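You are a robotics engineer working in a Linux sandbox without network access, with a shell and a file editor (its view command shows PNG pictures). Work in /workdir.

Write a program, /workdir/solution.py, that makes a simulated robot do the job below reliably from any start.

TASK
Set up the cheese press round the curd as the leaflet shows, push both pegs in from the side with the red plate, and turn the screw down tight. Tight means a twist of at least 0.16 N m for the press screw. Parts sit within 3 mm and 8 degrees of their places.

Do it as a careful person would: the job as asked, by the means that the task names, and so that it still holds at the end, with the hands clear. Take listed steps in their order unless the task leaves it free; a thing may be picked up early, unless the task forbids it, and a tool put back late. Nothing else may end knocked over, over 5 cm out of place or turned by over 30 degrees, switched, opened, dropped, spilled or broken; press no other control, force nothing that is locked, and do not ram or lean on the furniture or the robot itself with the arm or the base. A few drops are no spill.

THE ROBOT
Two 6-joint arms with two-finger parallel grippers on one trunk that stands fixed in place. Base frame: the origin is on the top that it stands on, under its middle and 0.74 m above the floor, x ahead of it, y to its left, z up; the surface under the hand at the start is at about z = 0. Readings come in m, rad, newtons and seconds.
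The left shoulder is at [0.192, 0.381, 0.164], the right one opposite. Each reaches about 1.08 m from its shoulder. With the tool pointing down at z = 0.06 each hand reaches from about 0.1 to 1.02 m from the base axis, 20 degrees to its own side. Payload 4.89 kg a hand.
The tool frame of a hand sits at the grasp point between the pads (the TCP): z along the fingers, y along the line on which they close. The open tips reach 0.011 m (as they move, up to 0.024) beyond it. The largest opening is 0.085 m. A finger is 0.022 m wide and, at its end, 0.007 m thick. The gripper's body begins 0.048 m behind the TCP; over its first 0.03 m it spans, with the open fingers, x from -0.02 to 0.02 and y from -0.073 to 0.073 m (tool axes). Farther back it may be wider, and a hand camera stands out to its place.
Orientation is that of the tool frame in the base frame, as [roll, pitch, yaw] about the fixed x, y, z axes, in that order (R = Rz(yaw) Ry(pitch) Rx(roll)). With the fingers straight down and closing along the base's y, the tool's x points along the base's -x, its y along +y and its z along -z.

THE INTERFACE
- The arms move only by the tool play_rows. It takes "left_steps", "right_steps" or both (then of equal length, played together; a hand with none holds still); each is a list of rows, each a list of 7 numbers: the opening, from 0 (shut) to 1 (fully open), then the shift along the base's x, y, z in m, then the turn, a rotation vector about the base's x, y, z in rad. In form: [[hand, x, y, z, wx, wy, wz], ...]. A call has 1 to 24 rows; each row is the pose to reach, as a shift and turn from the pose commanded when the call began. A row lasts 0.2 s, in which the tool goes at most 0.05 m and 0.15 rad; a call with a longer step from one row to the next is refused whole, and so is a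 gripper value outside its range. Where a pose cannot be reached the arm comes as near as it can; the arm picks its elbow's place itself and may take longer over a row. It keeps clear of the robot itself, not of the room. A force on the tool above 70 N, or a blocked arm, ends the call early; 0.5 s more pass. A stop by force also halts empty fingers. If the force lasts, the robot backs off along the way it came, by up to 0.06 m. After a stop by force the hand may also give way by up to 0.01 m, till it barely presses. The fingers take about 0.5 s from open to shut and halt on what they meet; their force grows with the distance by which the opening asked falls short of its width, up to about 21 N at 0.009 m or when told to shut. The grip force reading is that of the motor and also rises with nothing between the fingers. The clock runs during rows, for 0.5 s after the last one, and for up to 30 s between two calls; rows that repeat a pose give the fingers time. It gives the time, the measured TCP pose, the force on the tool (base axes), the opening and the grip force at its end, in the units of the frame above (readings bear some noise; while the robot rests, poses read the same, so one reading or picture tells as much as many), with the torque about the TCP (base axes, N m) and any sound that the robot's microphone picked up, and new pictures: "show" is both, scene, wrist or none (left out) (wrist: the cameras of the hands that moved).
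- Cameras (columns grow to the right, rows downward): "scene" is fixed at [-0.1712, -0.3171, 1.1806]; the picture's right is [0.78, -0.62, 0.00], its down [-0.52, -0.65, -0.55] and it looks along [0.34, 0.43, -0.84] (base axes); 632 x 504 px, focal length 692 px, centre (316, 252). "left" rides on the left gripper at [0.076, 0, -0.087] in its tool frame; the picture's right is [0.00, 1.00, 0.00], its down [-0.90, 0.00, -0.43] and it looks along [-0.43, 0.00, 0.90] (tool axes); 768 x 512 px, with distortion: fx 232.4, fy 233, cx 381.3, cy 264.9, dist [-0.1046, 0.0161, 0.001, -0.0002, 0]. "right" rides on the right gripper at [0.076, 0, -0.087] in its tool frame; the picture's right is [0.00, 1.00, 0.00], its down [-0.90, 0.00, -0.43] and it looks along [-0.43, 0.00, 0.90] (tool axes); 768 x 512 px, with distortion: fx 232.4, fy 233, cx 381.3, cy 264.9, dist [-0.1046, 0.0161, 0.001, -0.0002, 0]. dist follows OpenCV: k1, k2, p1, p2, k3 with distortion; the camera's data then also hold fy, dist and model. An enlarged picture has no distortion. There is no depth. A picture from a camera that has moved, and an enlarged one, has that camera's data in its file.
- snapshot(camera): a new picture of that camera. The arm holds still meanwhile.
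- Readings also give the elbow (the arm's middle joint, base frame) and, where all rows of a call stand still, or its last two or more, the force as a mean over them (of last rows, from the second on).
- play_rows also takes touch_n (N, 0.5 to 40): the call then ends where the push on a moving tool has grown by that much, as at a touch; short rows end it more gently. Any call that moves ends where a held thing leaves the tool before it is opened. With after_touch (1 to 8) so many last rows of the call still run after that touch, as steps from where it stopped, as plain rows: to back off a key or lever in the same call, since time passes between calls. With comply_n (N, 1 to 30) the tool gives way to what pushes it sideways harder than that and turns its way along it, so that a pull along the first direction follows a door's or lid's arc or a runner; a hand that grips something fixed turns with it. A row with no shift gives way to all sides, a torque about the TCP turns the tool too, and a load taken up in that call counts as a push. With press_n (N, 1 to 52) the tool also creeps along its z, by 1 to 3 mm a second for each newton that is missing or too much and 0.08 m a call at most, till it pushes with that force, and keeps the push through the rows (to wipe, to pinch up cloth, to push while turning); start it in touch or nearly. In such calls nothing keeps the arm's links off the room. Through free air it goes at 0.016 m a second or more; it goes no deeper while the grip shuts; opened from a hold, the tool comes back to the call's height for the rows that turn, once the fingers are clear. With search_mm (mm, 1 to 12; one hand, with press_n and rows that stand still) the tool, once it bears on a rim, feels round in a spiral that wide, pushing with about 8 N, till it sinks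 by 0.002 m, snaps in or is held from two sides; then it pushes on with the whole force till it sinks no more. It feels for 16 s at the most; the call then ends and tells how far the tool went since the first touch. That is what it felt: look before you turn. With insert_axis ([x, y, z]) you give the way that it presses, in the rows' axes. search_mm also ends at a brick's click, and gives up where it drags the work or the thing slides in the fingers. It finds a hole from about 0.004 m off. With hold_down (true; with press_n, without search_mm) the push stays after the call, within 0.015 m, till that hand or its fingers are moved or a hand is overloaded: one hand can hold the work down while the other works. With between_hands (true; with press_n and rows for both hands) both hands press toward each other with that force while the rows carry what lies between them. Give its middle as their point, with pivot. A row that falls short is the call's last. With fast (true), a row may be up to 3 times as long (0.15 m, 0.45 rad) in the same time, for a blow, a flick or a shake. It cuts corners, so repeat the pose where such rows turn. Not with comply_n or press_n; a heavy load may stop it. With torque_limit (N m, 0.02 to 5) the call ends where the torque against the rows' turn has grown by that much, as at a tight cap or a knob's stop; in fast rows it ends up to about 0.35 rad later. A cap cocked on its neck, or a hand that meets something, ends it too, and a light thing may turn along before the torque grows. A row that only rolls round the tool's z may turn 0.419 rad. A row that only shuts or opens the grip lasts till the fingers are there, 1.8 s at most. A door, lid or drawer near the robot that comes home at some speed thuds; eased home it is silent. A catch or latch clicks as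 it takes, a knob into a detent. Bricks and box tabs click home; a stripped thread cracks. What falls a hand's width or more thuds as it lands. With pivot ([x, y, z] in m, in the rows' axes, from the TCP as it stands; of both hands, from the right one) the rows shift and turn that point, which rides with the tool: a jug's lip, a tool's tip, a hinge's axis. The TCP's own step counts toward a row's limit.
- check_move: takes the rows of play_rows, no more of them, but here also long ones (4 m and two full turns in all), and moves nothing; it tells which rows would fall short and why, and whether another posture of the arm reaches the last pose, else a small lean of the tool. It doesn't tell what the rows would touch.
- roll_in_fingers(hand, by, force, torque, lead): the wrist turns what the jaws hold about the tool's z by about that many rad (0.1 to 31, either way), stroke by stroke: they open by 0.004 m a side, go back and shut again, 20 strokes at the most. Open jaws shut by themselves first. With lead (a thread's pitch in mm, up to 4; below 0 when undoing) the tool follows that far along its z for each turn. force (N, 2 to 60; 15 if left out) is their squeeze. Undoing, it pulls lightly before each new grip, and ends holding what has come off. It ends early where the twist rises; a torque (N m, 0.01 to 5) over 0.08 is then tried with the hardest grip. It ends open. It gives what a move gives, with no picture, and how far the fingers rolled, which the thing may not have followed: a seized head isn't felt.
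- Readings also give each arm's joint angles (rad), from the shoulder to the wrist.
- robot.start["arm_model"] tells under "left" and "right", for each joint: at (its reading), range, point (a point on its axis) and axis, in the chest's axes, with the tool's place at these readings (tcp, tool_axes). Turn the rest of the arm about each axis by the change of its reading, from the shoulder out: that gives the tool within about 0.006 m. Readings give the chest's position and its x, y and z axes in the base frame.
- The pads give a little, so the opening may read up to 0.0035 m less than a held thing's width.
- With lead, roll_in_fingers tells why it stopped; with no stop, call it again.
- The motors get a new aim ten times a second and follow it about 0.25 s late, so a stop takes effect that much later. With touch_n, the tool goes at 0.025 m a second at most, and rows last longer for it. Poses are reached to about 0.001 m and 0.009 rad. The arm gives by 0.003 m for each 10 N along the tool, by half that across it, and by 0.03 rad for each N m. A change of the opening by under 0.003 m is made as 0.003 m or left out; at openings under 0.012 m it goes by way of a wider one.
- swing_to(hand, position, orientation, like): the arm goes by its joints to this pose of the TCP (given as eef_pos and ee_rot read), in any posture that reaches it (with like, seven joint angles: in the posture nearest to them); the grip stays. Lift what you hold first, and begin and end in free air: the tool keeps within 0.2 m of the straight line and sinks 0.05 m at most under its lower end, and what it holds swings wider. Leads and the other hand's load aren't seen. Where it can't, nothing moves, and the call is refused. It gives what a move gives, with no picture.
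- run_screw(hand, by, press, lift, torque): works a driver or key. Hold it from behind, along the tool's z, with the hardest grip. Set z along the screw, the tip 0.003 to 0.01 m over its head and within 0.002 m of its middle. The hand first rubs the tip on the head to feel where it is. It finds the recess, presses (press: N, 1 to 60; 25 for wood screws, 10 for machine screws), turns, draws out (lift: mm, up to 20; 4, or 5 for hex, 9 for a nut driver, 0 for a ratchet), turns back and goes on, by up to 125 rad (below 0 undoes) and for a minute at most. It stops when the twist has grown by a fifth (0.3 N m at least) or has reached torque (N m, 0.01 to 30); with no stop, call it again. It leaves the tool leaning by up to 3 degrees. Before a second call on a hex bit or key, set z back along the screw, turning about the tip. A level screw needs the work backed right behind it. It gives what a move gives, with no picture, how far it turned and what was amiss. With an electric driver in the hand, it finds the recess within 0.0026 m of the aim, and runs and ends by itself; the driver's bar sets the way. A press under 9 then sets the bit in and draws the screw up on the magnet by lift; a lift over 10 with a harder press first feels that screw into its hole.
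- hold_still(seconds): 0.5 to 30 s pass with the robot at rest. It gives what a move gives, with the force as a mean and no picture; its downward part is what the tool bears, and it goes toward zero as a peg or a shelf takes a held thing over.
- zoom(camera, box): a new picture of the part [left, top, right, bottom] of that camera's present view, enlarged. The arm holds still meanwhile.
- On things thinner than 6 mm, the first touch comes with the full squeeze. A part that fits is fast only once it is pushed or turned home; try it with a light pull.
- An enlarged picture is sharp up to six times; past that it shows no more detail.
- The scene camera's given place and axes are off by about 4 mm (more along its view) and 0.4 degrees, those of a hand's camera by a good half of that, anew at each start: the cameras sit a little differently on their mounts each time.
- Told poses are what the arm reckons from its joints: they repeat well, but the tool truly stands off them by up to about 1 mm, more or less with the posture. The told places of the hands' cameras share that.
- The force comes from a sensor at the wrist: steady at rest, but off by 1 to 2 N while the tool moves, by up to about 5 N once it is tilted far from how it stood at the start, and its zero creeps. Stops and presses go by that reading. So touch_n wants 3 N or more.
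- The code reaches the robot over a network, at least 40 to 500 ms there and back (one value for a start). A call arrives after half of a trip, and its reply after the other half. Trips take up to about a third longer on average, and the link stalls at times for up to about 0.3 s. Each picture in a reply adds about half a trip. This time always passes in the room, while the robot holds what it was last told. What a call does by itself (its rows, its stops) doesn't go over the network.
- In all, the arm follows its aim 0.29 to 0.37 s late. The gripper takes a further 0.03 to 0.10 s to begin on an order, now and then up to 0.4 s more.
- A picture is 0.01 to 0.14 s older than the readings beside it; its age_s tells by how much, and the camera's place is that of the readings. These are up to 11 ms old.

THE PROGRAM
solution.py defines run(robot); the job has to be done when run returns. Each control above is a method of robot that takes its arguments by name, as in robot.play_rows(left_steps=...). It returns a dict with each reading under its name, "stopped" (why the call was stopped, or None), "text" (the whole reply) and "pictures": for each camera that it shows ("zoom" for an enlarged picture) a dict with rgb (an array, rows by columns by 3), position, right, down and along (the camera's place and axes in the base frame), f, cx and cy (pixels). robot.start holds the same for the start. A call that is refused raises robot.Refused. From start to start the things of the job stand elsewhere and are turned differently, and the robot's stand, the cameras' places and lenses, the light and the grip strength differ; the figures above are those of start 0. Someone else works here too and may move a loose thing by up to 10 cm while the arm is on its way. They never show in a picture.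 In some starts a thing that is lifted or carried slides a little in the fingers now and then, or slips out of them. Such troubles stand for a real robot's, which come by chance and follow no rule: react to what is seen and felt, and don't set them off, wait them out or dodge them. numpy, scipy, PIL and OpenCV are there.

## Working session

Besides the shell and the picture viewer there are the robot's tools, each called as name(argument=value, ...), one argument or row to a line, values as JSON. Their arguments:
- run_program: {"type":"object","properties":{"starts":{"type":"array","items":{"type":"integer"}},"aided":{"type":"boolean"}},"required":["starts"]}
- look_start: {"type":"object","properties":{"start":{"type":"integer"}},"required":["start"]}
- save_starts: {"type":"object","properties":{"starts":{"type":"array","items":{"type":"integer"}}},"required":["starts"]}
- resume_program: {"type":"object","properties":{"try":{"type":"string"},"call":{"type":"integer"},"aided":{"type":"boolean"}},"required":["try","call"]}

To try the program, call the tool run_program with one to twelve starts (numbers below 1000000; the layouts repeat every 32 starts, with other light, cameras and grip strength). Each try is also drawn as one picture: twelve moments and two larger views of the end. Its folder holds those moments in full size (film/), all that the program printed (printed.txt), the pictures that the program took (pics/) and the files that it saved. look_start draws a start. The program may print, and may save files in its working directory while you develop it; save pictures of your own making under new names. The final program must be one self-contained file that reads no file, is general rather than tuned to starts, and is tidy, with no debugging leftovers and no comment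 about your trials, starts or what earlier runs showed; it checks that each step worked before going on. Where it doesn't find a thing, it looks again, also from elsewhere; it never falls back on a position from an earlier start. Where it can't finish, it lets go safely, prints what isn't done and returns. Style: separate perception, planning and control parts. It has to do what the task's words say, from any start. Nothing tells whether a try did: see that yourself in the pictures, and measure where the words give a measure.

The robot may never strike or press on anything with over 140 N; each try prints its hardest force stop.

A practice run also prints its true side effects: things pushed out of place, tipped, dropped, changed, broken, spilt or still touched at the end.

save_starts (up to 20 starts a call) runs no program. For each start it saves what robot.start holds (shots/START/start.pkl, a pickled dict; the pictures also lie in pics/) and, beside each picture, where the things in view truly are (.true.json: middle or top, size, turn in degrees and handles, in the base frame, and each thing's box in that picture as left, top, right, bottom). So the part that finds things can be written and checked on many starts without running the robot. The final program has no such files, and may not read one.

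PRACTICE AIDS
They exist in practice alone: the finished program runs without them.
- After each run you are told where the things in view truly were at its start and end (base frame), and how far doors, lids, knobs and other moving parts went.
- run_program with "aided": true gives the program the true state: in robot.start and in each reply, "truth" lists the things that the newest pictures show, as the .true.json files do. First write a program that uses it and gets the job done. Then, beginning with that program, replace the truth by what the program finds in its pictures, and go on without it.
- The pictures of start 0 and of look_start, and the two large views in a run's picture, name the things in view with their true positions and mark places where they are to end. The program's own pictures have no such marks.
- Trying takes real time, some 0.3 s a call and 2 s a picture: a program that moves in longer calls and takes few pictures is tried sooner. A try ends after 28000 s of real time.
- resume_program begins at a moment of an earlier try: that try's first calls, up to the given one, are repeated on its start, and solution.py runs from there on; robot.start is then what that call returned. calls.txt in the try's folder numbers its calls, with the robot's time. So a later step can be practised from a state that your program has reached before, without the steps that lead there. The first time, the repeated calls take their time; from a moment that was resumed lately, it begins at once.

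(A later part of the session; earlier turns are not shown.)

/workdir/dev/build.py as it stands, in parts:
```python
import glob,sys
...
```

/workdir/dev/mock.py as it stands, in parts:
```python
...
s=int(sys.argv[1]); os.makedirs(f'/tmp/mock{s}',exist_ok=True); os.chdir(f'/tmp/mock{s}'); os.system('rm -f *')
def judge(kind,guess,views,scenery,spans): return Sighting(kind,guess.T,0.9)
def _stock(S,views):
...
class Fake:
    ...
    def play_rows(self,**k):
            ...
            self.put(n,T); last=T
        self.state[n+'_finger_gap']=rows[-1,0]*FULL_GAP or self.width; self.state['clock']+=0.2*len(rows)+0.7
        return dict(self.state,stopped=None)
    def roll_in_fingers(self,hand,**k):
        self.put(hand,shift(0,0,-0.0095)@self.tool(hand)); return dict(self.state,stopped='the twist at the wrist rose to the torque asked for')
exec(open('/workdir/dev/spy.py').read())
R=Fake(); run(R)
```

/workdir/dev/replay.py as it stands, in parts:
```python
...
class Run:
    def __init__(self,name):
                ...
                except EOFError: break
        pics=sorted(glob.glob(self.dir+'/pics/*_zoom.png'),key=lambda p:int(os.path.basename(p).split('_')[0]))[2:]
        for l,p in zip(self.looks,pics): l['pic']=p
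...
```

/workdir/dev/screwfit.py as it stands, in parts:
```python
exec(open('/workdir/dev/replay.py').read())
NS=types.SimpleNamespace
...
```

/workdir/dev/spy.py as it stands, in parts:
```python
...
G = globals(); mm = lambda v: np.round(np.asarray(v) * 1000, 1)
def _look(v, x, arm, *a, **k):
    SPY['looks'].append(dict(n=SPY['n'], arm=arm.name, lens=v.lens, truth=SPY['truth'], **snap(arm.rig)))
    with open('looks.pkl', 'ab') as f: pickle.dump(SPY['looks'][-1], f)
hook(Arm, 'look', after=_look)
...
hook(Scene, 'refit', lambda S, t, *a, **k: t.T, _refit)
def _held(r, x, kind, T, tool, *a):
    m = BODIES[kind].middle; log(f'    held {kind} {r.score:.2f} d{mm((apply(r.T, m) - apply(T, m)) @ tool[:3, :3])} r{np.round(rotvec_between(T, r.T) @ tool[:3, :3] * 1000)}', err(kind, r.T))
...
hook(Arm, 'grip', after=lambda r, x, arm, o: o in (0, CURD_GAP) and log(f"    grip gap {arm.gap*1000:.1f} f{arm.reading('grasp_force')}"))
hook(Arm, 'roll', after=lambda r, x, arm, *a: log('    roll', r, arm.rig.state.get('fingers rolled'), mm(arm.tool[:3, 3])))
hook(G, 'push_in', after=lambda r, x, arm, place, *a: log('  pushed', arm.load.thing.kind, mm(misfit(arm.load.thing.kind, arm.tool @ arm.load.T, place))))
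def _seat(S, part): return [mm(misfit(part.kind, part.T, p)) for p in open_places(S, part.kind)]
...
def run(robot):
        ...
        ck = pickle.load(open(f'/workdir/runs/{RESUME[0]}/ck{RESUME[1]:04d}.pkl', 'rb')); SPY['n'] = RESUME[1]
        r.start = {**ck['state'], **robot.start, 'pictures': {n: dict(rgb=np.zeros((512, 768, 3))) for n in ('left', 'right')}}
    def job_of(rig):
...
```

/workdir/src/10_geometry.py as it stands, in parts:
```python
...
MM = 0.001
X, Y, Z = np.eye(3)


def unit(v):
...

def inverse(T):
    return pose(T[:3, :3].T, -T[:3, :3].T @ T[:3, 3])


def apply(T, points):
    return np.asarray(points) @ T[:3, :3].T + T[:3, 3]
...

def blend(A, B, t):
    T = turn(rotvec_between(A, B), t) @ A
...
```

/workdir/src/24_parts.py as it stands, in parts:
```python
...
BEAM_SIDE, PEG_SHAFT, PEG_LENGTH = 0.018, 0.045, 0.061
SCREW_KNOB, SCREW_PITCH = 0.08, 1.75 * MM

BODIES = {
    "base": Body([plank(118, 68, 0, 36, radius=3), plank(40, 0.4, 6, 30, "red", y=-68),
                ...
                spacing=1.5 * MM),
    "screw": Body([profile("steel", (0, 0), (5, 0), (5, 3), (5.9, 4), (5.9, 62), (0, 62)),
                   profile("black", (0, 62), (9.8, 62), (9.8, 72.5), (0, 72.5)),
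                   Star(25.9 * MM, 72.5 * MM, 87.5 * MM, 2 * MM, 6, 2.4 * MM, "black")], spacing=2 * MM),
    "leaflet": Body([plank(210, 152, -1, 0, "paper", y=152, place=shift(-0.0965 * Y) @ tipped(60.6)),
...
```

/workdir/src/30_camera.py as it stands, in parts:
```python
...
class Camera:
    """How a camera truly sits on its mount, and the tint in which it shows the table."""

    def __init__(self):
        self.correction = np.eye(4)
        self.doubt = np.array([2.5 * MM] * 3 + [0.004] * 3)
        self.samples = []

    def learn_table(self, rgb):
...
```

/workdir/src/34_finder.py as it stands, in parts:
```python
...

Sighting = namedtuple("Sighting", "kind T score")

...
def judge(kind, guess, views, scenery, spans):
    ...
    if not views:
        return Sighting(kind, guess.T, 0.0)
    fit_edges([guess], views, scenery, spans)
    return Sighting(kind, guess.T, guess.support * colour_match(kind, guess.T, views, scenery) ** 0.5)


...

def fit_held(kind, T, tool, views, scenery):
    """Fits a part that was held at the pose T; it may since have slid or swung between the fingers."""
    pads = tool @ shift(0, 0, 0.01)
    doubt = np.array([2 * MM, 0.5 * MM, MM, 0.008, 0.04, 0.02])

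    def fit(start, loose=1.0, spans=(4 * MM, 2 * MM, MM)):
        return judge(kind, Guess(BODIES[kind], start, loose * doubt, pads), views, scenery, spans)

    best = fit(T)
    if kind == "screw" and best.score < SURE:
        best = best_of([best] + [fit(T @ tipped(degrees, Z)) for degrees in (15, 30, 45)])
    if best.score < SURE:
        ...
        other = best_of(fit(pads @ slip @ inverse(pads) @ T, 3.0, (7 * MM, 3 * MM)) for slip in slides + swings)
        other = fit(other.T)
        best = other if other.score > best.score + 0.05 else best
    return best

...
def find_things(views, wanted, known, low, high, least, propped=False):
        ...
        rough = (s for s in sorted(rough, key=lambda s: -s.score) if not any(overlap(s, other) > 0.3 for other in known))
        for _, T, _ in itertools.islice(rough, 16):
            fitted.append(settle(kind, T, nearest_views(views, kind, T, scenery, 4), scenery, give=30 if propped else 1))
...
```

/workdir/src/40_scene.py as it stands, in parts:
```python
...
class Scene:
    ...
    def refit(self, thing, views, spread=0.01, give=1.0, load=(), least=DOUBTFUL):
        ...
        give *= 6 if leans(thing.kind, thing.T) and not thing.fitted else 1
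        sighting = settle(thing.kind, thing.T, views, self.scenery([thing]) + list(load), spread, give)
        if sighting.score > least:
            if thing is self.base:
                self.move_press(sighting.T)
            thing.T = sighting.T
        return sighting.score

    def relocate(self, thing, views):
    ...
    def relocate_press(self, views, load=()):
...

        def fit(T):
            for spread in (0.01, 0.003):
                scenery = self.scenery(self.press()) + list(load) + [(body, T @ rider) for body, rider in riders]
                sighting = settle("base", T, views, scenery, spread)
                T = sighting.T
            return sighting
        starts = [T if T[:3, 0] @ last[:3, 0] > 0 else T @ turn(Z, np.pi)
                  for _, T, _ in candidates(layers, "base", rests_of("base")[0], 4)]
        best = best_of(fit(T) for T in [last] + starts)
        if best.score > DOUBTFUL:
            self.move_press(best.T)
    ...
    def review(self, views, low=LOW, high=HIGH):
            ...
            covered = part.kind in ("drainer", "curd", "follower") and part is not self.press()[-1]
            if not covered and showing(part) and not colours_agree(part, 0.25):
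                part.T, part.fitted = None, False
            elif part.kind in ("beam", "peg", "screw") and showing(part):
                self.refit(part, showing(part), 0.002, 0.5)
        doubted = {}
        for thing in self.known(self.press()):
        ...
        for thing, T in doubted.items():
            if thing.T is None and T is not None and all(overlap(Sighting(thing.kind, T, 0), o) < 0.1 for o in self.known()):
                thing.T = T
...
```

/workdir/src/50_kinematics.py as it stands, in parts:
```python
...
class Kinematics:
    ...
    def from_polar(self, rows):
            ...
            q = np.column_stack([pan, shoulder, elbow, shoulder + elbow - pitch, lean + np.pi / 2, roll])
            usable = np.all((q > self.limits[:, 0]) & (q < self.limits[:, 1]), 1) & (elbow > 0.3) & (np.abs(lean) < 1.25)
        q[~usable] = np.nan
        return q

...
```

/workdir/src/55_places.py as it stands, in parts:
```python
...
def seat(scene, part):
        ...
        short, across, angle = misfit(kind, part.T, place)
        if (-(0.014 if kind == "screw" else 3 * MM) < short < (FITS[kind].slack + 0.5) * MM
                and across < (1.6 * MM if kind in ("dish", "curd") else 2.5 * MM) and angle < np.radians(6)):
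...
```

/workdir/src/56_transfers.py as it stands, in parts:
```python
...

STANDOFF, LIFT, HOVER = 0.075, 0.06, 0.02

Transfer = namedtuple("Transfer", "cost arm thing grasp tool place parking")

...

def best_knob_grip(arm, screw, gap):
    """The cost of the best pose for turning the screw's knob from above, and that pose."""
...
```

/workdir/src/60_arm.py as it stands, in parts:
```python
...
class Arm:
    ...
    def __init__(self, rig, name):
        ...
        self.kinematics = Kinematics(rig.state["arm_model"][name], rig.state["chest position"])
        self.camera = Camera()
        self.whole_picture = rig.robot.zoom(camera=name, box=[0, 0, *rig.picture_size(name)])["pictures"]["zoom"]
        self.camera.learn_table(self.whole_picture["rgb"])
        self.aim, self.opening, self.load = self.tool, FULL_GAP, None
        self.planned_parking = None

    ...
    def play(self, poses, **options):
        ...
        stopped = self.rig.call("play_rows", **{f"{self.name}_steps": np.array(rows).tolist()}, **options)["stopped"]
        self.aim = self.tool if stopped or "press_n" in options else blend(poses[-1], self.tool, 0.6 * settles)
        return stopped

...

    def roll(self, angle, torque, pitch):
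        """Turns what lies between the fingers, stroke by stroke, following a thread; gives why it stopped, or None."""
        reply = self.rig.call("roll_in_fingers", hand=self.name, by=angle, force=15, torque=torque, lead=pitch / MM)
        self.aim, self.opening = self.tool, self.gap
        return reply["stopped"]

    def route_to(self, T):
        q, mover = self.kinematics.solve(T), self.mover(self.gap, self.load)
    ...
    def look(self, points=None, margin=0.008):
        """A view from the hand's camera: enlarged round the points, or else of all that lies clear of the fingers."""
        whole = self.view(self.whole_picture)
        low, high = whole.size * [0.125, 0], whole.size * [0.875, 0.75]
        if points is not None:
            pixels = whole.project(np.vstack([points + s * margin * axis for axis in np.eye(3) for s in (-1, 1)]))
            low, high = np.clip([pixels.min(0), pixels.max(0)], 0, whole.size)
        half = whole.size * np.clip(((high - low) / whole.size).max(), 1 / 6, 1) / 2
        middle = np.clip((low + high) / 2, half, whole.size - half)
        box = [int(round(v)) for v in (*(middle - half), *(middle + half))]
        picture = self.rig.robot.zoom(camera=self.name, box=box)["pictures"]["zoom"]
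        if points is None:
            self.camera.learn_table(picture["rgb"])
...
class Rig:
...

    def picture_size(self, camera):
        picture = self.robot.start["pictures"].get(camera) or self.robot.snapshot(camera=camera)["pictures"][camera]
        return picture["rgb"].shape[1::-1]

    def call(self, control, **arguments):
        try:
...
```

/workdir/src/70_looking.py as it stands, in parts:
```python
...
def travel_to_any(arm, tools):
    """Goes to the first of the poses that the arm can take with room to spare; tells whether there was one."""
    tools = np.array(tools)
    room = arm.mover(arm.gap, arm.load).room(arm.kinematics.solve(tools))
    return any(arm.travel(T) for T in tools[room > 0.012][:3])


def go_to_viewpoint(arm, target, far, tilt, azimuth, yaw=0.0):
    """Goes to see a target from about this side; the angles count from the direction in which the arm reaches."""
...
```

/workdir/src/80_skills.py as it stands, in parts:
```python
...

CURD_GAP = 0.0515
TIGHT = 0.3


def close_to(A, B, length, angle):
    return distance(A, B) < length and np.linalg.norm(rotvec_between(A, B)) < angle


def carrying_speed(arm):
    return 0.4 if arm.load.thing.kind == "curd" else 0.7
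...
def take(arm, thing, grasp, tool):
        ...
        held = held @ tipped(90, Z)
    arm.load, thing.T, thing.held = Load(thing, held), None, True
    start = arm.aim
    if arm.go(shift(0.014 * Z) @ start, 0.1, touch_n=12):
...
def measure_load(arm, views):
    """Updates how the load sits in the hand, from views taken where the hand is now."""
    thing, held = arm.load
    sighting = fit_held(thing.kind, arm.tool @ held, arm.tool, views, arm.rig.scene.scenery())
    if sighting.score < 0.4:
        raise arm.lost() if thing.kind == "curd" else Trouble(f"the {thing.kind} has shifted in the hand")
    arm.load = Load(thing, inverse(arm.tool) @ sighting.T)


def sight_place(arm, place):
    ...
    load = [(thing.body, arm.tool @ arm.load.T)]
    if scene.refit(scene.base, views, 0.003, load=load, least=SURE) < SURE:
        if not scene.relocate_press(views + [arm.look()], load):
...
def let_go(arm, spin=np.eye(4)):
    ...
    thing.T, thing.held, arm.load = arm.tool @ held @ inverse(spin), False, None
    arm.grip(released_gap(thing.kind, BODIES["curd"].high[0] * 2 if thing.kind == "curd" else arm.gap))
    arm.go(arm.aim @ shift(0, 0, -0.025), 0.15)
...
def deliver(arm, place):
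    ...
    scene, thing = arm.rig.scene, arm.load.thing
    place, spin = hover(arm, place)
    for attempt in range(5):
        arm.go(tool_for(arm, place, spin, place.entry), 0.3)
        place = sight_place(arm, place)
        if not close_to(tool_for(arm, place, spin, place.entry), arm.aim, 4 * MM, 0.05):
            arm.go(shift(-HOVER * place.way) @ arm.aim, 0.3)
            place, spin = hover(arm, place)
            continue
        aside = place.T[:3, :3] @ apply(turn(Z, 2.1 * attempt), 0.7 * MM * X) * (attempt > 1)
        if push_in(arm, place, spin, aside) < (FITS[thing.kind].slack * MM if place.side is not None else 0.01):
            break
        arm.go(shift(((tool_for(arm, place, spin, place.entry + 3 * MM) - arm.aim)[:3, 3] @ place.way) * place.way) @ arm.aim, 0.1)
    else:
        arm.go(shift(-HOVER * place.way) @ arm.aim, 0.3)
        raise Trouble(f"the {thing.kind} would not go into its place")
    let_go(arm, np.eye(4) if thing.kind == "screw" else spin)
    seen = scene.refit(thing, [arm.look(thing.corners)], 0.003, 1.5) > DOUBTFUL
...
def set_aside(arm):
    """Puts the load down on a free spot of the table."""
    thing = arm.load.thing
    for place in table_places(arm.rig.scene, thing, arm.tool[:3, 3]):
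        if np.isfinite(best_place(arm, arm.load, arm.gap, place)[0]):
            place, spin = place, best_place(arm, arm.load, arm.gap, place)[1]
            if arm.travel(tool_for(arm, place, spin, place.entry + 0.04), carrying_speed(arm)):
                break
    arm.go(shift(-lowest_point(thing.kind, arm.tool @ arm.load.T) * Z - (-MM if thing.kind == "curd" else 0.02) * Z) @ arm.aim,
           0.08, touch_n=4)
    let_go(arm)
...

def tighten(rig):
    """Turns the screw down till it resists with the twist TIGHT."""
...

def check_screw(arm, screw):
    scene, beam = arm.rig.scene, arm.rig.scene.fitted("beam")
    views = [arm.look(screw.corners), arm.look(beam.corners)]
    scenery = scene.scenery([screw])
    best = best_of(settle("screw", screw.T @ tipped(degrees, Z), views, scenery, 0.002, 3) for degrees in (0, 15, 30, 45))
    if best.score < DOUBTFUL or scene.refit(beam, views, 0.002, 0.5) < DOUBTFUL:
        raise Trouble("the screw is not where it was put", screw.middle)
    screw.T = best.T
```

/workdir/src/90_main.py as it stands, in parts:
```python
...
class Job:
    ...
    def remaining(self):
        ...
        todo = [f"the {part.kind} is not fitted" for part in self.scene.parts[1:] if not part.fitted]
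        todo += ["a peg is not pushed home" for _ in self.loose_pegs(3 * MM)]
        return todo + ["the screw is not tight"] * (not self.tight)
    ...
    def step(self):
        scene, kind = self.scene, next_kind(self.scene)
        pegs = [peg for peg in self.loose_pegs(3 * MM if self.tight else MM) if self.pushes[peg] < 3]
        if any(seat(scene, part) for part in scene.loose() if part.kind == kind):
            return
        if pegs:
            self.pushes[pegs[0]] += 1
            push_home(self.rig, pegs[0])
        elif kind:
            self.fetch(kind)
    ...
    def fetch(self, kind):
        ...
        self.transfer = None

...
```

```bash
cd /workdir
cat > /tmp/e.py <<'E'
exec(open('/workdir/dev/ed.py').read())
# geometry
sub('src/10_geometry.py','''def inverse(T):
    return pose(T[:3, :3].T, -T[:3, :3].T @ T[:3, 3])


''','')
sub('src/10_geometry.py','X, Y, Z = np.eye(3)\n','X, Y, Z = np.eye(3)\ninverse = np.linalg.inv\n')
sub('src/10_geometry.py','''def blend(A, B, t):''','''def close_to(A, B, length, angle):
    return distance(A, B) < length and np.linalg.norm(rotvec_between(A, B)) < angle


def blend(A, B, t):''')
sub('src/80_skills.py','''def close_to(A, B, length, angle):
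    return distance(A, B) < length and np.linalg.norm(rotvec_between(A, B)) < angle


''','')
# screw model
sub('src/24_parts.py','''(0, 0), (5, 0), (5, 3), (5.9, 4), (5.9, 62), (0, 62)),
                   profile("black", (0, 62), (9.8, 62), (9.8, 72.5), (0, 72.5)),
                   Star(25.9 * MM, 72.5 * MM, 87.5 * MM, 2 * MM, 6, 2.4 * MM, "black")]''','''(0, 0), (4.8, 0), (4.8, 3), (5.45, 4), (5.45, 60.8), (0, 60.8)),
                   profile("black", (0, 60.8), (9.8, 60.8), (9.8, 72), (0, 72)),
                   Star(25.65 * MM, 72 * MM, 87.8 * MM, 2.4 * MM, 6, 2.45 * MM, "black")]''')
# camera
sub('src/30_camera.py','''    """How a camera truly sits on its mount, and the tint in which it shows the table."""

    def __init__(self):
        self.correction = np.eye(4)
        self.doubt = np.array([2.5 * MM] * 3 + [0.004] * 3)
        self.samples = []
''','''    """A hand's camera: its lens, how it truly sits on its mount, and the tint in which it shows the table."""

    def __init__(self, picture):
        self.size = np.array(picture["rgb"].shape[1::-1])
        self.lens = np.array([[picture["f"], 0, picture["cx"]], [0, picture.get("fy", picture["f"]), picture["cy"]], [0, 0, 1]])
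        self.distortion = np.array(picture.get("dist", np.zeros(5)), float)
        self.correction = np.eye(4)
        self.doubt = np.array([2.5 * MM] * 3 + [0.004] * 3)
        self.samples = []
        self.learn_table(picture["rgb"])

    def box_round(self, points):
        """The part of the plain picture to enlarge: round points in the mount's frame, or else all that is clear of the fingers."""
        low, high = self.size * [0.125, 0], self.size * [0.875, 0.75]
        if points is not None:
            points = np.maximum(apply(inverse(self.correction), points), [-np.inf, -np.inf, 0.01])
            pixels = cv2.projectPoints(points, np.zeros(3), np.zeros(3), self.lens, self.distortion)[0][:, 0]
            low, high = np.clip([pixels.min(0), pixels.max(0)], 0, self.size)
        half = self.size * np.clip(((high - low) / self.size).max(), 1 / 6, 1) / 2
        middle = np.clip((low + high) / 2, half, self.size - half)
        return [int(round(v)) for v in (*(middle - half), *(middle + half))]
''')
sub('src/60_arm.py','''        self.camera = Camera()
        self.whole_picture = rig.robot.zoom(camera=name, box=[0, 0, *rig.picture_size(name)])["pictures"]["zoom"]
        self.camera.learn_table(self.whole_picture["rgb"])
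        self.aim, self.opening, self.load = self.tool, FULL_GAP, None
''','''        self.camera = Camera(rig.state["pictures"][name])
        self.aim, self.opening = self.tool, FULL_GAP
        self.load, self.first_hold = None, None
''')
sub('src/60_arm.py','''        whole = self.view(self.whole_picture)
        low, high = whole.size * [0.125, 0], whole.size * [0.875, 0.75]
        if points is not None:
            pixels = whole.project(np.vstack([points + s * margin * axis for axis in np.eye(3) for s in (-1, 1)]))
            low, high = np.clip([pixels.min(0), pixels.max(0)], 0, whole.size)
        half = whole.size * np.clip(((high - low) / whole.size).max(), 1 / 6, 1) / 2
        middle = np.clip((low + high) / 2, half, whole.size - half)
        box = [int(round(v)) for v in (*(middle - half), *(middle + half))]
        picture = self.rig.robot.zoom(camera=self.name, box=box)["pictures"]["zoom"]
''','''        if points is not None:
            points = np.vstack([points + s * margin * axis for axis in np.eye(3) for s in (-1, 1)])
            points = apply(inverse(self.tool @ CAMERA_MOUNT), points)
        picture = self.rig.robot.zoom(camera=self.name, box=self.camera.box_round(points))["pictures"]["zoom"]
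''')
sub('src/60_arm.py','''    def picture_size(self, camera):
        picture = self.robot.start["pictures"].get(camera) or self.robot.snapshot(camera=camera)["pictures"][camera]
        return picture["rgb"].shape[1::-1]

''','')
sub('src/60_arm.py','''        self.aim = self.tool if stopped or "press_n" in options else blend(poses[-1], self.tool, 0.6 * settles)
''','''        if not stopped and not close_to(self.tool, poses[-1], 0.012, 0.1):
            stopped = "it fell short of its way"
        self.aim = self.tool if stopped else blend(poses[-1], self.tool, 0.6 * settles)
''')
sub('src/60_arm.py','''    def roll(self, angle, torque, pitch):
        """Turns what lies between the fingers, stroke by stroke, following a thread; gives why it stopped, or None."""
        reply = self.rig.call("roll_in_fingers", hand=self.name, by=angle, force=15, torque=torque, lead=pitch / MM)
        self.aim, self.opening = self.tool, self.gap
        return reply["stopped"]

''','')
# kinematics
sub('src/50_kinematics.py','''            usable = np.all((q > self.limits[:, 0]) & (q < self.limits[:, 1]), 1) & (elbow > 0.3) & (np.abs(lean) < 1.25)
        q[~usable] = np.nan
''','''            allowed = np.all((q > self.limits[:, 0]) & (q < self.limits[:, 1]), 1) & (np.abs(pan) < 2.2)
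            regular = (elbow > 0.3) & (np.abs(lean) < 1.25) & (far + self.wrist * np.cos(pitch) > 0.09)
        q[~(allowed & regular)] = np.nan
''')
sub('src/70_looking.py','''    tools = np.array(tools)
    room = arm.mover(arm.gap, arm.load).room(arm.kinematics.solve(tools))
    return any(arm.travel(T) for T in tools[room > 0.012][:3])
''','''    tools = np.array(tools)
    q = arm.kinematics.solve(tools)
    out_from_column = np.linalg.norm((arm.kinematics.chain(q)["knuckle"] - arm.kinematics.base)[:, :2], axis=1)
    easy = (arm.mover(arm.gap, arm.load).room(q) > 0.012) & (np.abs(q[:, 0]) < 1.7) & (out_from_column > 0.22)
    return any(arm.travel(T) for T in tools[easy][:3])
''')
# finder
sub('src/34_finder.py','''Sighting = namedtuple("Sighting", "kind T score")''','''Sighting = namedtuple("Sighting", "kind T score support", defaults=(0.0, 0.0))''')
sub('src/34_finder.py','''        return Sighting(kind, guess.T, 0.0)
''','''        return Sighting(kind, guess.T)
''')
sub('src/34_finder.py','''views, scenery) ** 0.5)
''','''views, scenery) ** 0.5, guess.support)
''')
sub('src/34_finder.py','''def fit_held(kind, T, tool, views, scenery):
    """Fits a part that was held at the pose T; it may since have slid or swung between the fingers."""
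    pads = tool @ shift(0, 0, 0.01)
    doubt = np.array([2 * MM, 0.5 * MM, MM, 0.008, 0.04, 0.02])

    def fit(start, loose=1.0, spans=(4 * MM, 2 * MM, MM)):
        return judge(kind, Guess(BODIES[kind], start, loose * doubt, pads), views, scenery, spans)

    best = fit(T)
    if kind == "screw" and best.score < SURE:
''','''def unless_bettered(sighting, others, margin=0.02):
    """A sighting, or the best of the others if that is clearly better."""
    return best_of([sighting] + [other for other in others if other.score > sighting.score + margin])


def track(kind, T, views, scenery, spread, give=1.0):
    """Fits a resting thing that most likely is still where it was."""
    stayed = judge(kind, resting_guess(kind, T, spread, give), views, scenery, (1.5 * MM, MM))
    return unless_bettered(stayed, [settle(kind, T, views, scenery, spread, give)])


def fit_held(kind, T, tool, gap, views, scenery):
    """Fits a part that was held at the pose T; it may since have slid or swung between the fingers."""
    pads = tool @ shift(0, 0, 0.01)
    doubt = np.array([2 * MM, 0.5 * MM, MM, 0.008, 0.04, 0.02])
    squeeze = tool @ np.diag([1, max(gap / CURD_WIDTH, 0.8) if kind == "curd" else 1, 1, 1]) @ inverse(tool)

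    def fit(start, loose=1.0, spans=(4 * MM, 2 * MM, MM)):
        sighting = judge(kind, Guess(BODIES[kind], squeeze @ start, loose * doubt, pads), views, scenery, spans)
        P = inverse(squeeze) @ sighting.T
        return sighting._replace(T=frame(P[:3, 3], P[:3, 2], P[:3, 0]))

    best = fit(T)
    if kind == "screw":
''')
sub('src/34_finder.py','''        other = fit(other.T)
        best = other if other.score > best.score + 0.05 else best
''','''        best = unless_bettered(best, [fit(other.T)], 0.05)
''')
sub('src/24_parts.py','''SCREW_KNOB, SCREW_PITCH = 0.08, 1.75 * MM
''','''SCREW_KNOB, SCREW_PITCH = 0.08, 1.75 * MM
CURD_WIDTH = 0.056
''')
# scene
sub('src/40_scene.py','''        sighting = settle(thing.kind, thing.T, views, self.scenery([thing]) + list(load), spread, give)
        if sighting.score > least:
            if thing is self.base:
                self.move_press(sighting.T)
            thing.T = sighting.T
        return sighting.score
''','''        scenery, moves = self.scenery([thing]) + list(load), []
        if thing.kind == "screw":
            moves = [tipped(degrees, Z) for degrees in (15, 30, 45)]
        elif thing.kind == "peg" and thing.fitted:
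            moves = [shift(k * 0.005 * Z) for k in range(-4, 5) if k]
        sighting = unless_bettered(track(thing.kind, thing.T, views, scenery, spread, give),
                                   [settle(thing.kind, thing.T @ move, views, scenery, spread, give) for move in moves])
        score = max(sighting.score, sighting.support - 0.3)
        if score > least:
            if thing is self.base:
                self.move_press(sighting.T)
            thing.T = sighting.T
        return score
''')
sub('src/40_scene.py','''        def fit(T):
            for spread in (0.01, 0.003):
                scenery = self.scenery(self.press()) + list(load) + [(body, T @ rider) for body, rider in riders]
                sighting = settle("base", T, views, scenery, spread)
''','''        def fit(T, *spreads):
            for spread in spreads:
                scenery = self.scenery(self.press()) + list(load) + [(body, T @ rider) for body, rider in riders]
                sighting = track("base", T, views, scenery, spread)
''')
sub('src/40_scene.py','''                  for _, T, _ in candidates(layers, "base", rests_of("base")[0], 4)]
        best = best_of(fit(T) for T in [last] + starts)
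''','''                  for _, T, *_ in candidates(layers, "base", rests_of("base")[0], 4)]
        best = unless_bettered(fit(last, 0.003), [fit(T, 0.01, 0.003) for T in [last] + starts])
''')
sub('src/34_finder.py','for _, T, _ in itertools.islice(rough, 16):','for _, T, *_ in itertools.islice(rough, 16):')
sub('src/40_scene.py','''            if not covered and showing(part) and not colours_agree(part, 0.25):
                part.T, part.fitted = None, False
            elif part.kind in ("beam", "peg", "screw") and showing(part):
                self.refit(part, showing(part), 0.002, 0.5)
''','''            if covered or not showing(part):
                continue
            if part.kind in ("beam", "peg", "screw"):
                self.refit(part, showing(part), 0.002, 3 if part.kind == "screw" else 0.5)
            if not colours_agree(part, 0.25) and track(part.kind, part.T, showing(part), self.scenery([part]), MM).support < 0.45:
                part.T, part.fitted = None, False
''')
sub('src/40_scene.py','Sighting(thing.kind, T, 0)','Sighting(thing.kind, T)')
sub('src/55_places.py','(0.014 if kind == "screw" else 3 * MM)','(0.014 if kind == "screw" else 6 * MM)')
# transfers
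sub('src/56_transfers.py','''STANDOFF, LIFT, HOVER = 0.075, 0.06, 0.02
''','''STANDOFF, LIFT, HOVER = 0.075, 0.06, 0.02
STROKE = 5 * np.pi / 3
''')
s=open('/workdir/src/56_transfers.py').read()
s=s[:s.index('def best_knob_grip')]+'''def knob_pose(screw, orientation):
    """The tool's pose, turned as given, in which the pads lie beside the screw's knob."""
    return pose(orientation[:3, :3], apply(screw.T, (SCREW_KNOB + 0.009) * Z))


def best_knob_grip(arm, screw, gap):
    """The cost of turning the screw's knob from above with this arm, and the tool's pose at the start of a stroke."""
    tools = knob_pose(screw, TOOL_DOWN) @ symmetries("screw")
    roll = np.nan_to_num(arm.kinematics.solve(tools)[:, 5] * arm.kinematics.mirror[1], nan=np.pi)
    room = arm.mover(gap, None, [screw]).room_on(slide(tools, Z, np.linspace(-0.01, STANDOFF, 6)))
    free = np.sum((room >= 0) & (np.abs(roll) < STROKE / 2 + 0.14)) > 20
    return 0.0 if free else np.inf, tools[np.argmin(np.abs(roll + STROKE / 2))]
'''
open('/workdir/src/56_transfers.py','w').write(s)
# skills
sub('src/80_skills.py','''CURD_GAP = 0.0515
TIGHT = 0.3
''','''CURD_GAP, KNOB_GAP = 0.0515, 0.066

# Twists of the press screw in N m: where it begins to bear, and what it is tightened to.
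SNUG, TIGHT = 0.08, 0.26
''')
sub('src/80_skills.py','''    arm.load, thing.T, thing.held = Load(thing, held), None, True
''','''    arm.load, arm.first_hold = Load(thing, held), held
    thing.T, thing.held = None, True
''')
sub('src/80_skills.py','''    thing, held = arm.load
    sighting = fit_held(thing.kind, arm.tool @ held, arm.tool, views, arm.rig.scene.scenery())
    if sighting.score < 0.4:
        raise arm.lost() if thing.kind == "curd" else Trouble(f"the {thing.kind} has shifted in the hand")
    arm.load = Load(thing, inverse(arm.tool) @ sighting.T)
''','''    thing = arm.load.thing
    sighting = fit_held(thing.kind, arm.tool @ arm.first_hold, arm.tool, arm.gap, views, arm.rig.scene.scenery())
    if max(sighting.score, sighting.support - 0.3) < 0.4:
        raise arm.lost() if thing.kind == "curd" else Trouble(f"the {thing.kind} has shifted in the hand")
    arm.load = Load(thing, inverse(arm.tool) @ sighting.T)
    if not close_to(arm.load.T, arm.first_hold, 3 * MM, 0.05):
        arm.first_hold = arm.load.T
''')
sub('src/80_skills.py','''0.003, load=load, least=SURE) < SURE:''','''0.003, load=load, least=0.85) < 0.85:''')
sub('src/80_skills.py','''BODIES["curd"].high[0] * 2 if''','''CURD_WIDTH if''')
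sub('src/80_skills.py','''    place, spin = hover(arm, place)
    for attempt in range(5):
        arm.go(tool_for(arm, place, spin, place.entry), 0.3)
        place = sight_place(arm, place)
        if not close_to(tool_for(arm, place, spin, place.entry), arm.aim, 4 * MM, 0.05):
            arm.go(shift(-HOVER * place.way) @ arm.aim, 0.3)
            place, spin = hover(arm, place)
            continue
        aside = place.T[:3, :3] @ apply(turn(Z, 2.1 * attempt), 0.7 * MM * X) * (attempt > 1)
        if push_in(arm, place, spin, aside) < (FITS[thing.kind].slack * MM if place.side is not None else 0.01):
            break
        arm.go(shift(((tool_for(arm, place, spin, place.entry + 3 * MM) - arm.aim)[:3, 3] @ place.way) * place.way) @ arm.aim, 0.1)
    else:
        arm.go(shift(-HOVER * place.way) @ arm.aim, 0.3)
        raise Trouble(f"the {thing.kind} would not go into its place")
''','''    for attempt in range(5):
        place, spin = hover(arm, place)
        clear = arm.aim
        arm.go(tool_for(arm, place, spin, place.entry), 0.3)
        place = sight_place(arm, place)
        if close_to(tool_for(arm, place, spin, place.entry), arm.aim, 4 * MM, 0.05):
            aside = place.T[:3, :3] @ apply(turn(Z, 2.1 * attempt), 0.7 * MM * X) * (attempt > 1)
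            if push_in(arm, place, spin, aside) < (FITS[thing.kind].slack * MM if place.side is not None else 0.01):
                break
        arm.go(shift(((clear - arm.aim)[:3, 3] @ place.way) * place.way) @ arm.aim, 0.1)
    else:
        raise Trouble(f"the {thing.kind} would not go into its place")
''')
s=open('/workdir/src/80_skills.py').read()
s=s[:s.index('def tighten')]+'''def check_screw(arm, screw):
    scene, beam = arm.rig.scene, arm.rig.scene.fitted("beam")
    views = [arm.look(screw.corners), arm.look(beam.corners)]
    if min(scene.refit(beam, views, 0.002, 0.5), scene.refit(screw, views, 0.002, 3)) < DOUBTFUL:
        raise Trouble("the screw is not where it was put", screw.middle)


def wind(arm, screw):
    """Grips the knob and turns it through a stroke, in small steps once it resists; tells whether it came tight."""
    def threaded(angle):
        return shift(-angle * SCREW_PITCH / (2 * np.pi) * Z)

    start, first_roll, zero = arm.aim, arm.joints[5], arm.reading("moment")[2]
    arm.grip(0.0)
    turned, twist = 0.0, 0.0
    for _ in range(60):
        if twist > TIGHT or turned > STROKE - 0.02 or not 0.042 < arm.gap < 0.054:
            break
        if twist > SNUG or turned < 0.05:
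            angles = [turned + 0.03] * 3
        else:
            angles = np.minimum(np.arange(turned, STROKE, 0.1)[:24] + 0.1, STROKE)
        arm.play([threaded(a) @ start @ turn(Z, a) for a in angles], torque_limit=SNUG)
        turned, twist = abs(arm.joints[5] - first_roll), arm.reading("moment")[2] - zero
    arm.grip(KNOB_GAP)
    screw.T = threaded(turned) @ screw.T @ turn(Z, -turned)
    if twist > TIGHT:
        return True
    if turned < STROKE - 0.02:
        raise Trouble("the fingers could not turn the screw's knob", screw.middle)
    arm.follow([[threaded(turned) @ start @ turn(Z, a) for a in np.linspace(turned, 0, 4)]])
    return False


def tighten(rig):
    """Turns the screw down till it resists with the twist TIGHT."""
    scene, screw = rig.scene, rig.scene.fitted("screw")
    chosen = best_hand(rig, lambda arm: best_knob_grip(arm, screw, KNOB_GAP))
    if not chosen:
        raise Trouble("no hand can get at the screw")
    arm, tool, parking = chosen
    arm.other.park(parking)
    arm.grip(KNOB_GAP)
    arm.move_to(shift(STANDOFF * Z) @ tool)
    check_screw(arm, screw)
    tool = knob_pose(screw, tool)
    arm.go(shift(0.03 * Z) @ tool, 0.3)
    if arm.go(tool, 0.08, touch_n=5):
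        raise Trouble("the fingers met the screw's knob", screw.middle)
    strokes = int((max(screw_gap(scene), 0) + 4 * MM) / (SCREW_PITCH * STROKE / (2 * np.pi))) + 1
    tight = any(wind(arm, screw) for _ in range(strokes))
    arm.go(shift(STANDOFF * Z) @ arm.aim, 0.3)
    check_screw(arm, screw)
    if not tight:
        raise Trouble("the screw did not come tight", screw.middle)
    if screw_gap(scene) > 3 * MM:
        raise Trouble("the screw is stuck above the block", screw.middle)
'''
open('/workdir/src/80_skills.py','w').write(s)
sub('src/90_main.py','''        pegs = [peg for peg in self.loose_pegs(3 * MM if self.tight else MM) if self.pushes[peg] < 3]
''','''        pegs = [peg for peg in self.loose_pegs(2.2 * MM if self.tight else 1.2 * MM) if self.pushes[peg] < 5]
''')
sub('src/90_main.py','''            self.pushes[pegs[0]] += 1
''','''            self.pushes[pegs[0]] += 1
            self.tight = False
''')
sub('src/90_main.py','''            check_peg(transfer.arm, transfer.thing)
''','''            check_peg(transfer.arm, transfer.thing)
        if kind == "screw" and transfer.thing.fitted:
            self.doubtful.append(self.scene.fitted("beam").middle)
''')
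sub('src/90_main.py','self.loose_pegs(3 * MM)','self.loose_pegs(2.2 * MM)')
# dev tools
sub('dev/spy.py','''hook(Arm, 'roll', after=lambda r, x, arm, *a: log('    roll', r, arm.rig.state.get('fingers rolled'), mm(arm.tool[:3, 3])))
''','''hook(Arm, 'play', after=lambda r, x, arm, poses, **k: (r == 'it fell short of its way' and log('  SHORT', mm(arm.tool[:3, 3] - poses[-1][:3, 3]), np.round(arm.joints, 2)),
     'torque_limit' in k and (r or abs(arm.reading('moment')[2]) > 0.07) and log(f"    wind q{arm.joints[5]:.2f} m{arm.reading('moment')[2]:.2f} gap {arm.gap*1000:.1f}")))
''')
sub('dev/spy.py',"def _held(r, x, kind, T, tool, *a):","def _held(r, x, kind, T, tool, *a):")
sub('dev/spy.py',"'pictures': {n: dict(rgb=np.zeros((512, 768, 3))) for n in ('left', 'right')}}","'pictures': pickle.load(open('/workdir/shots/0/start.pkl', 'rb'))['pictures']}")
sub('dev/spy.py',"""def _look(v, x, arm, *a, **k):
""","""def _look(v, x, arm, *a, **k):
    if a and a[0] is not None and not SPY['quiet'] and v.shows(v.project(a[0])).mean() < 0.95: log(f'    look covers {v.shows(v.project(a[0])).mean():.2f} f{v.lens[0,0]:.0f}')
""")
sub('dev/replay.py',"key=lambda p:int(os.path.basename(p).split('_')[0]))[2:]","key=lambda p:int(os.path.basename(p).split('_')[0]))[2*(int(name[:3])<29):]")
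sub('dev/mock.py',"""    def roll_in_fingers(self,hand,**k):
        self.put(hand,shift(0,0,-0.0095)@self.tool(hand)); return dict(self.state,stopped='the twist at the wrist rose to the torque asked for')
""","")
sub('dev/mock.py',"        self.state[n+'_finger_gap']","        if 'torque_limit' in k: self.wound=getattr(self,'wound',0)+abs(rows[-1,6]); self.state[n+'_moment']=[0,0,max(0,self.wound-33)*0.55]\n        else: self.state[n+'_moment']=[0,0,0]\n        self.state[n+'_finger_gap']")
sub('dev/mock.py',"Sighting(kind,guess.T,0.9)","Sighting(kind,guess.T,0.9,0.9)")
E
python /tmp/e.py && cat > /tmp/a.py <<'E'
exec(open('/workdir/dev/offline.py').read())
for s in range(20):
    st=pickle.load(open(f'/workdir/shots/{s}/start.pkl','rb')); print(round(st['left_joint angles'][0],2),round(st['right_joint angles'][0],2),end=' | ')
rig=rig_of(3)
for a in rig.arms:
    k=a.kinematics; print(a.name,k.mirror,(k.solve(a.tool@turn(Z,0.1))-k.solve(a.tool))[5], a.camera.box_round(None))
E
python /tmp/a.py; python dev/mock.py 3; tail -22 /tmp/mock3/log.txt | cut -c1-150
```

```text
-1.29 0.64 | 0.26 -0.19 | 0.22 -0.09 | -1.26 0.6 | 0.19 0.04 | 0.69 -0.55 | 0.25 -0.01 | 0.09 0.07 | 0.62 -0.55 | 0.29 -0.08 | 0.06 -0.03 | 0.13 -0.19 | 0.42 -0.44 | -0.44 0.56 | -0.62 0.69 | 0.56 -0.5 | 0.18 0.01 | 0.48 -0.24 | -0.69 0.6 | -0.66 0.7 | left [ 1. -1.  1.] -0.10000000000000009 [96, 0, 672, 384]
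right [1. 1. 1.] 0.09999999999999976 [96, 0, 672, 384]
the press is set up, pegged and tight
[359 491s c18]   pushed screw [-0.  0.  0.]
[363 496s c18]     refit screw 0.90 v1 d[0. 0. 0.] r0 
[363 496s c18]   seat screw True [-0.  0.  0.]
[363 496s c18] -- look_again [0.362 0.306 0.169]
[376 528s c19] -- tighten 
[380 531s c19]     refit beam 0.90 v2 d[0. 0. 0.] r0 
[380 531s c19]     refit screw 0.90 v2 d[0. 0. 0.] r0 
[380 531s c19]   screw gap 11.0 
[382 535s c19]     go touch 5 -> False off[0. 0. 0.] F[0. 0. 0.] gap 66.0
[383 537s c19]     grip gap 51.8 f0.1
[392 565s c19]     grip gap 51.8 f0.1
[401 593s c19]     grip gap 51.8 f0.1
[410 621s c19]     grip gap 51.8 f0.1
[419 649s c19]     grip gap 51.8 f0.1
[428 677s c19]     grip gap 51.8 f0.1
[437 705s c19]     grip gap 51.8 f0.1
[440 713s c20]     wind q0.09 m0.48 gap 51.8
[444 717s c20]     refit beam 0.90 v2 d[0. 0. 0.] r0 
[444 717s c20]     refit screw 0.90 v2 d[0. 0. 0.] r0 
[444 717s c20]   screw gap 1.6 
[444 717s c20] -- look_again [0.362 0.306 0.169]
[457 751s c20] END
```

```bash
cd /workdir && python dev/build.py dev/spy.py && cat > dev/sum.sh <<'E'
#!/bin/bash
# summary of a batch: dev/sum.sh 029
for d in /workdir/runs/$1_start*; do
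  echo "## $(basename $d): $(tail -1 $d/log.txt | cut -c1-40) :: $(tail -1 $d/printed.txt | cut -c1-90)"
  grep -a "TROUBLE\|STOP\|SHORT\|SOUND\|search_table\|set_aside\|side None\|Traceback" $d/log.txt | grep -av "torque\|twist" | cut -c1-${2:-130}
done
E
chmod +x dev/sum.sh
```

```text
2735 lines
```

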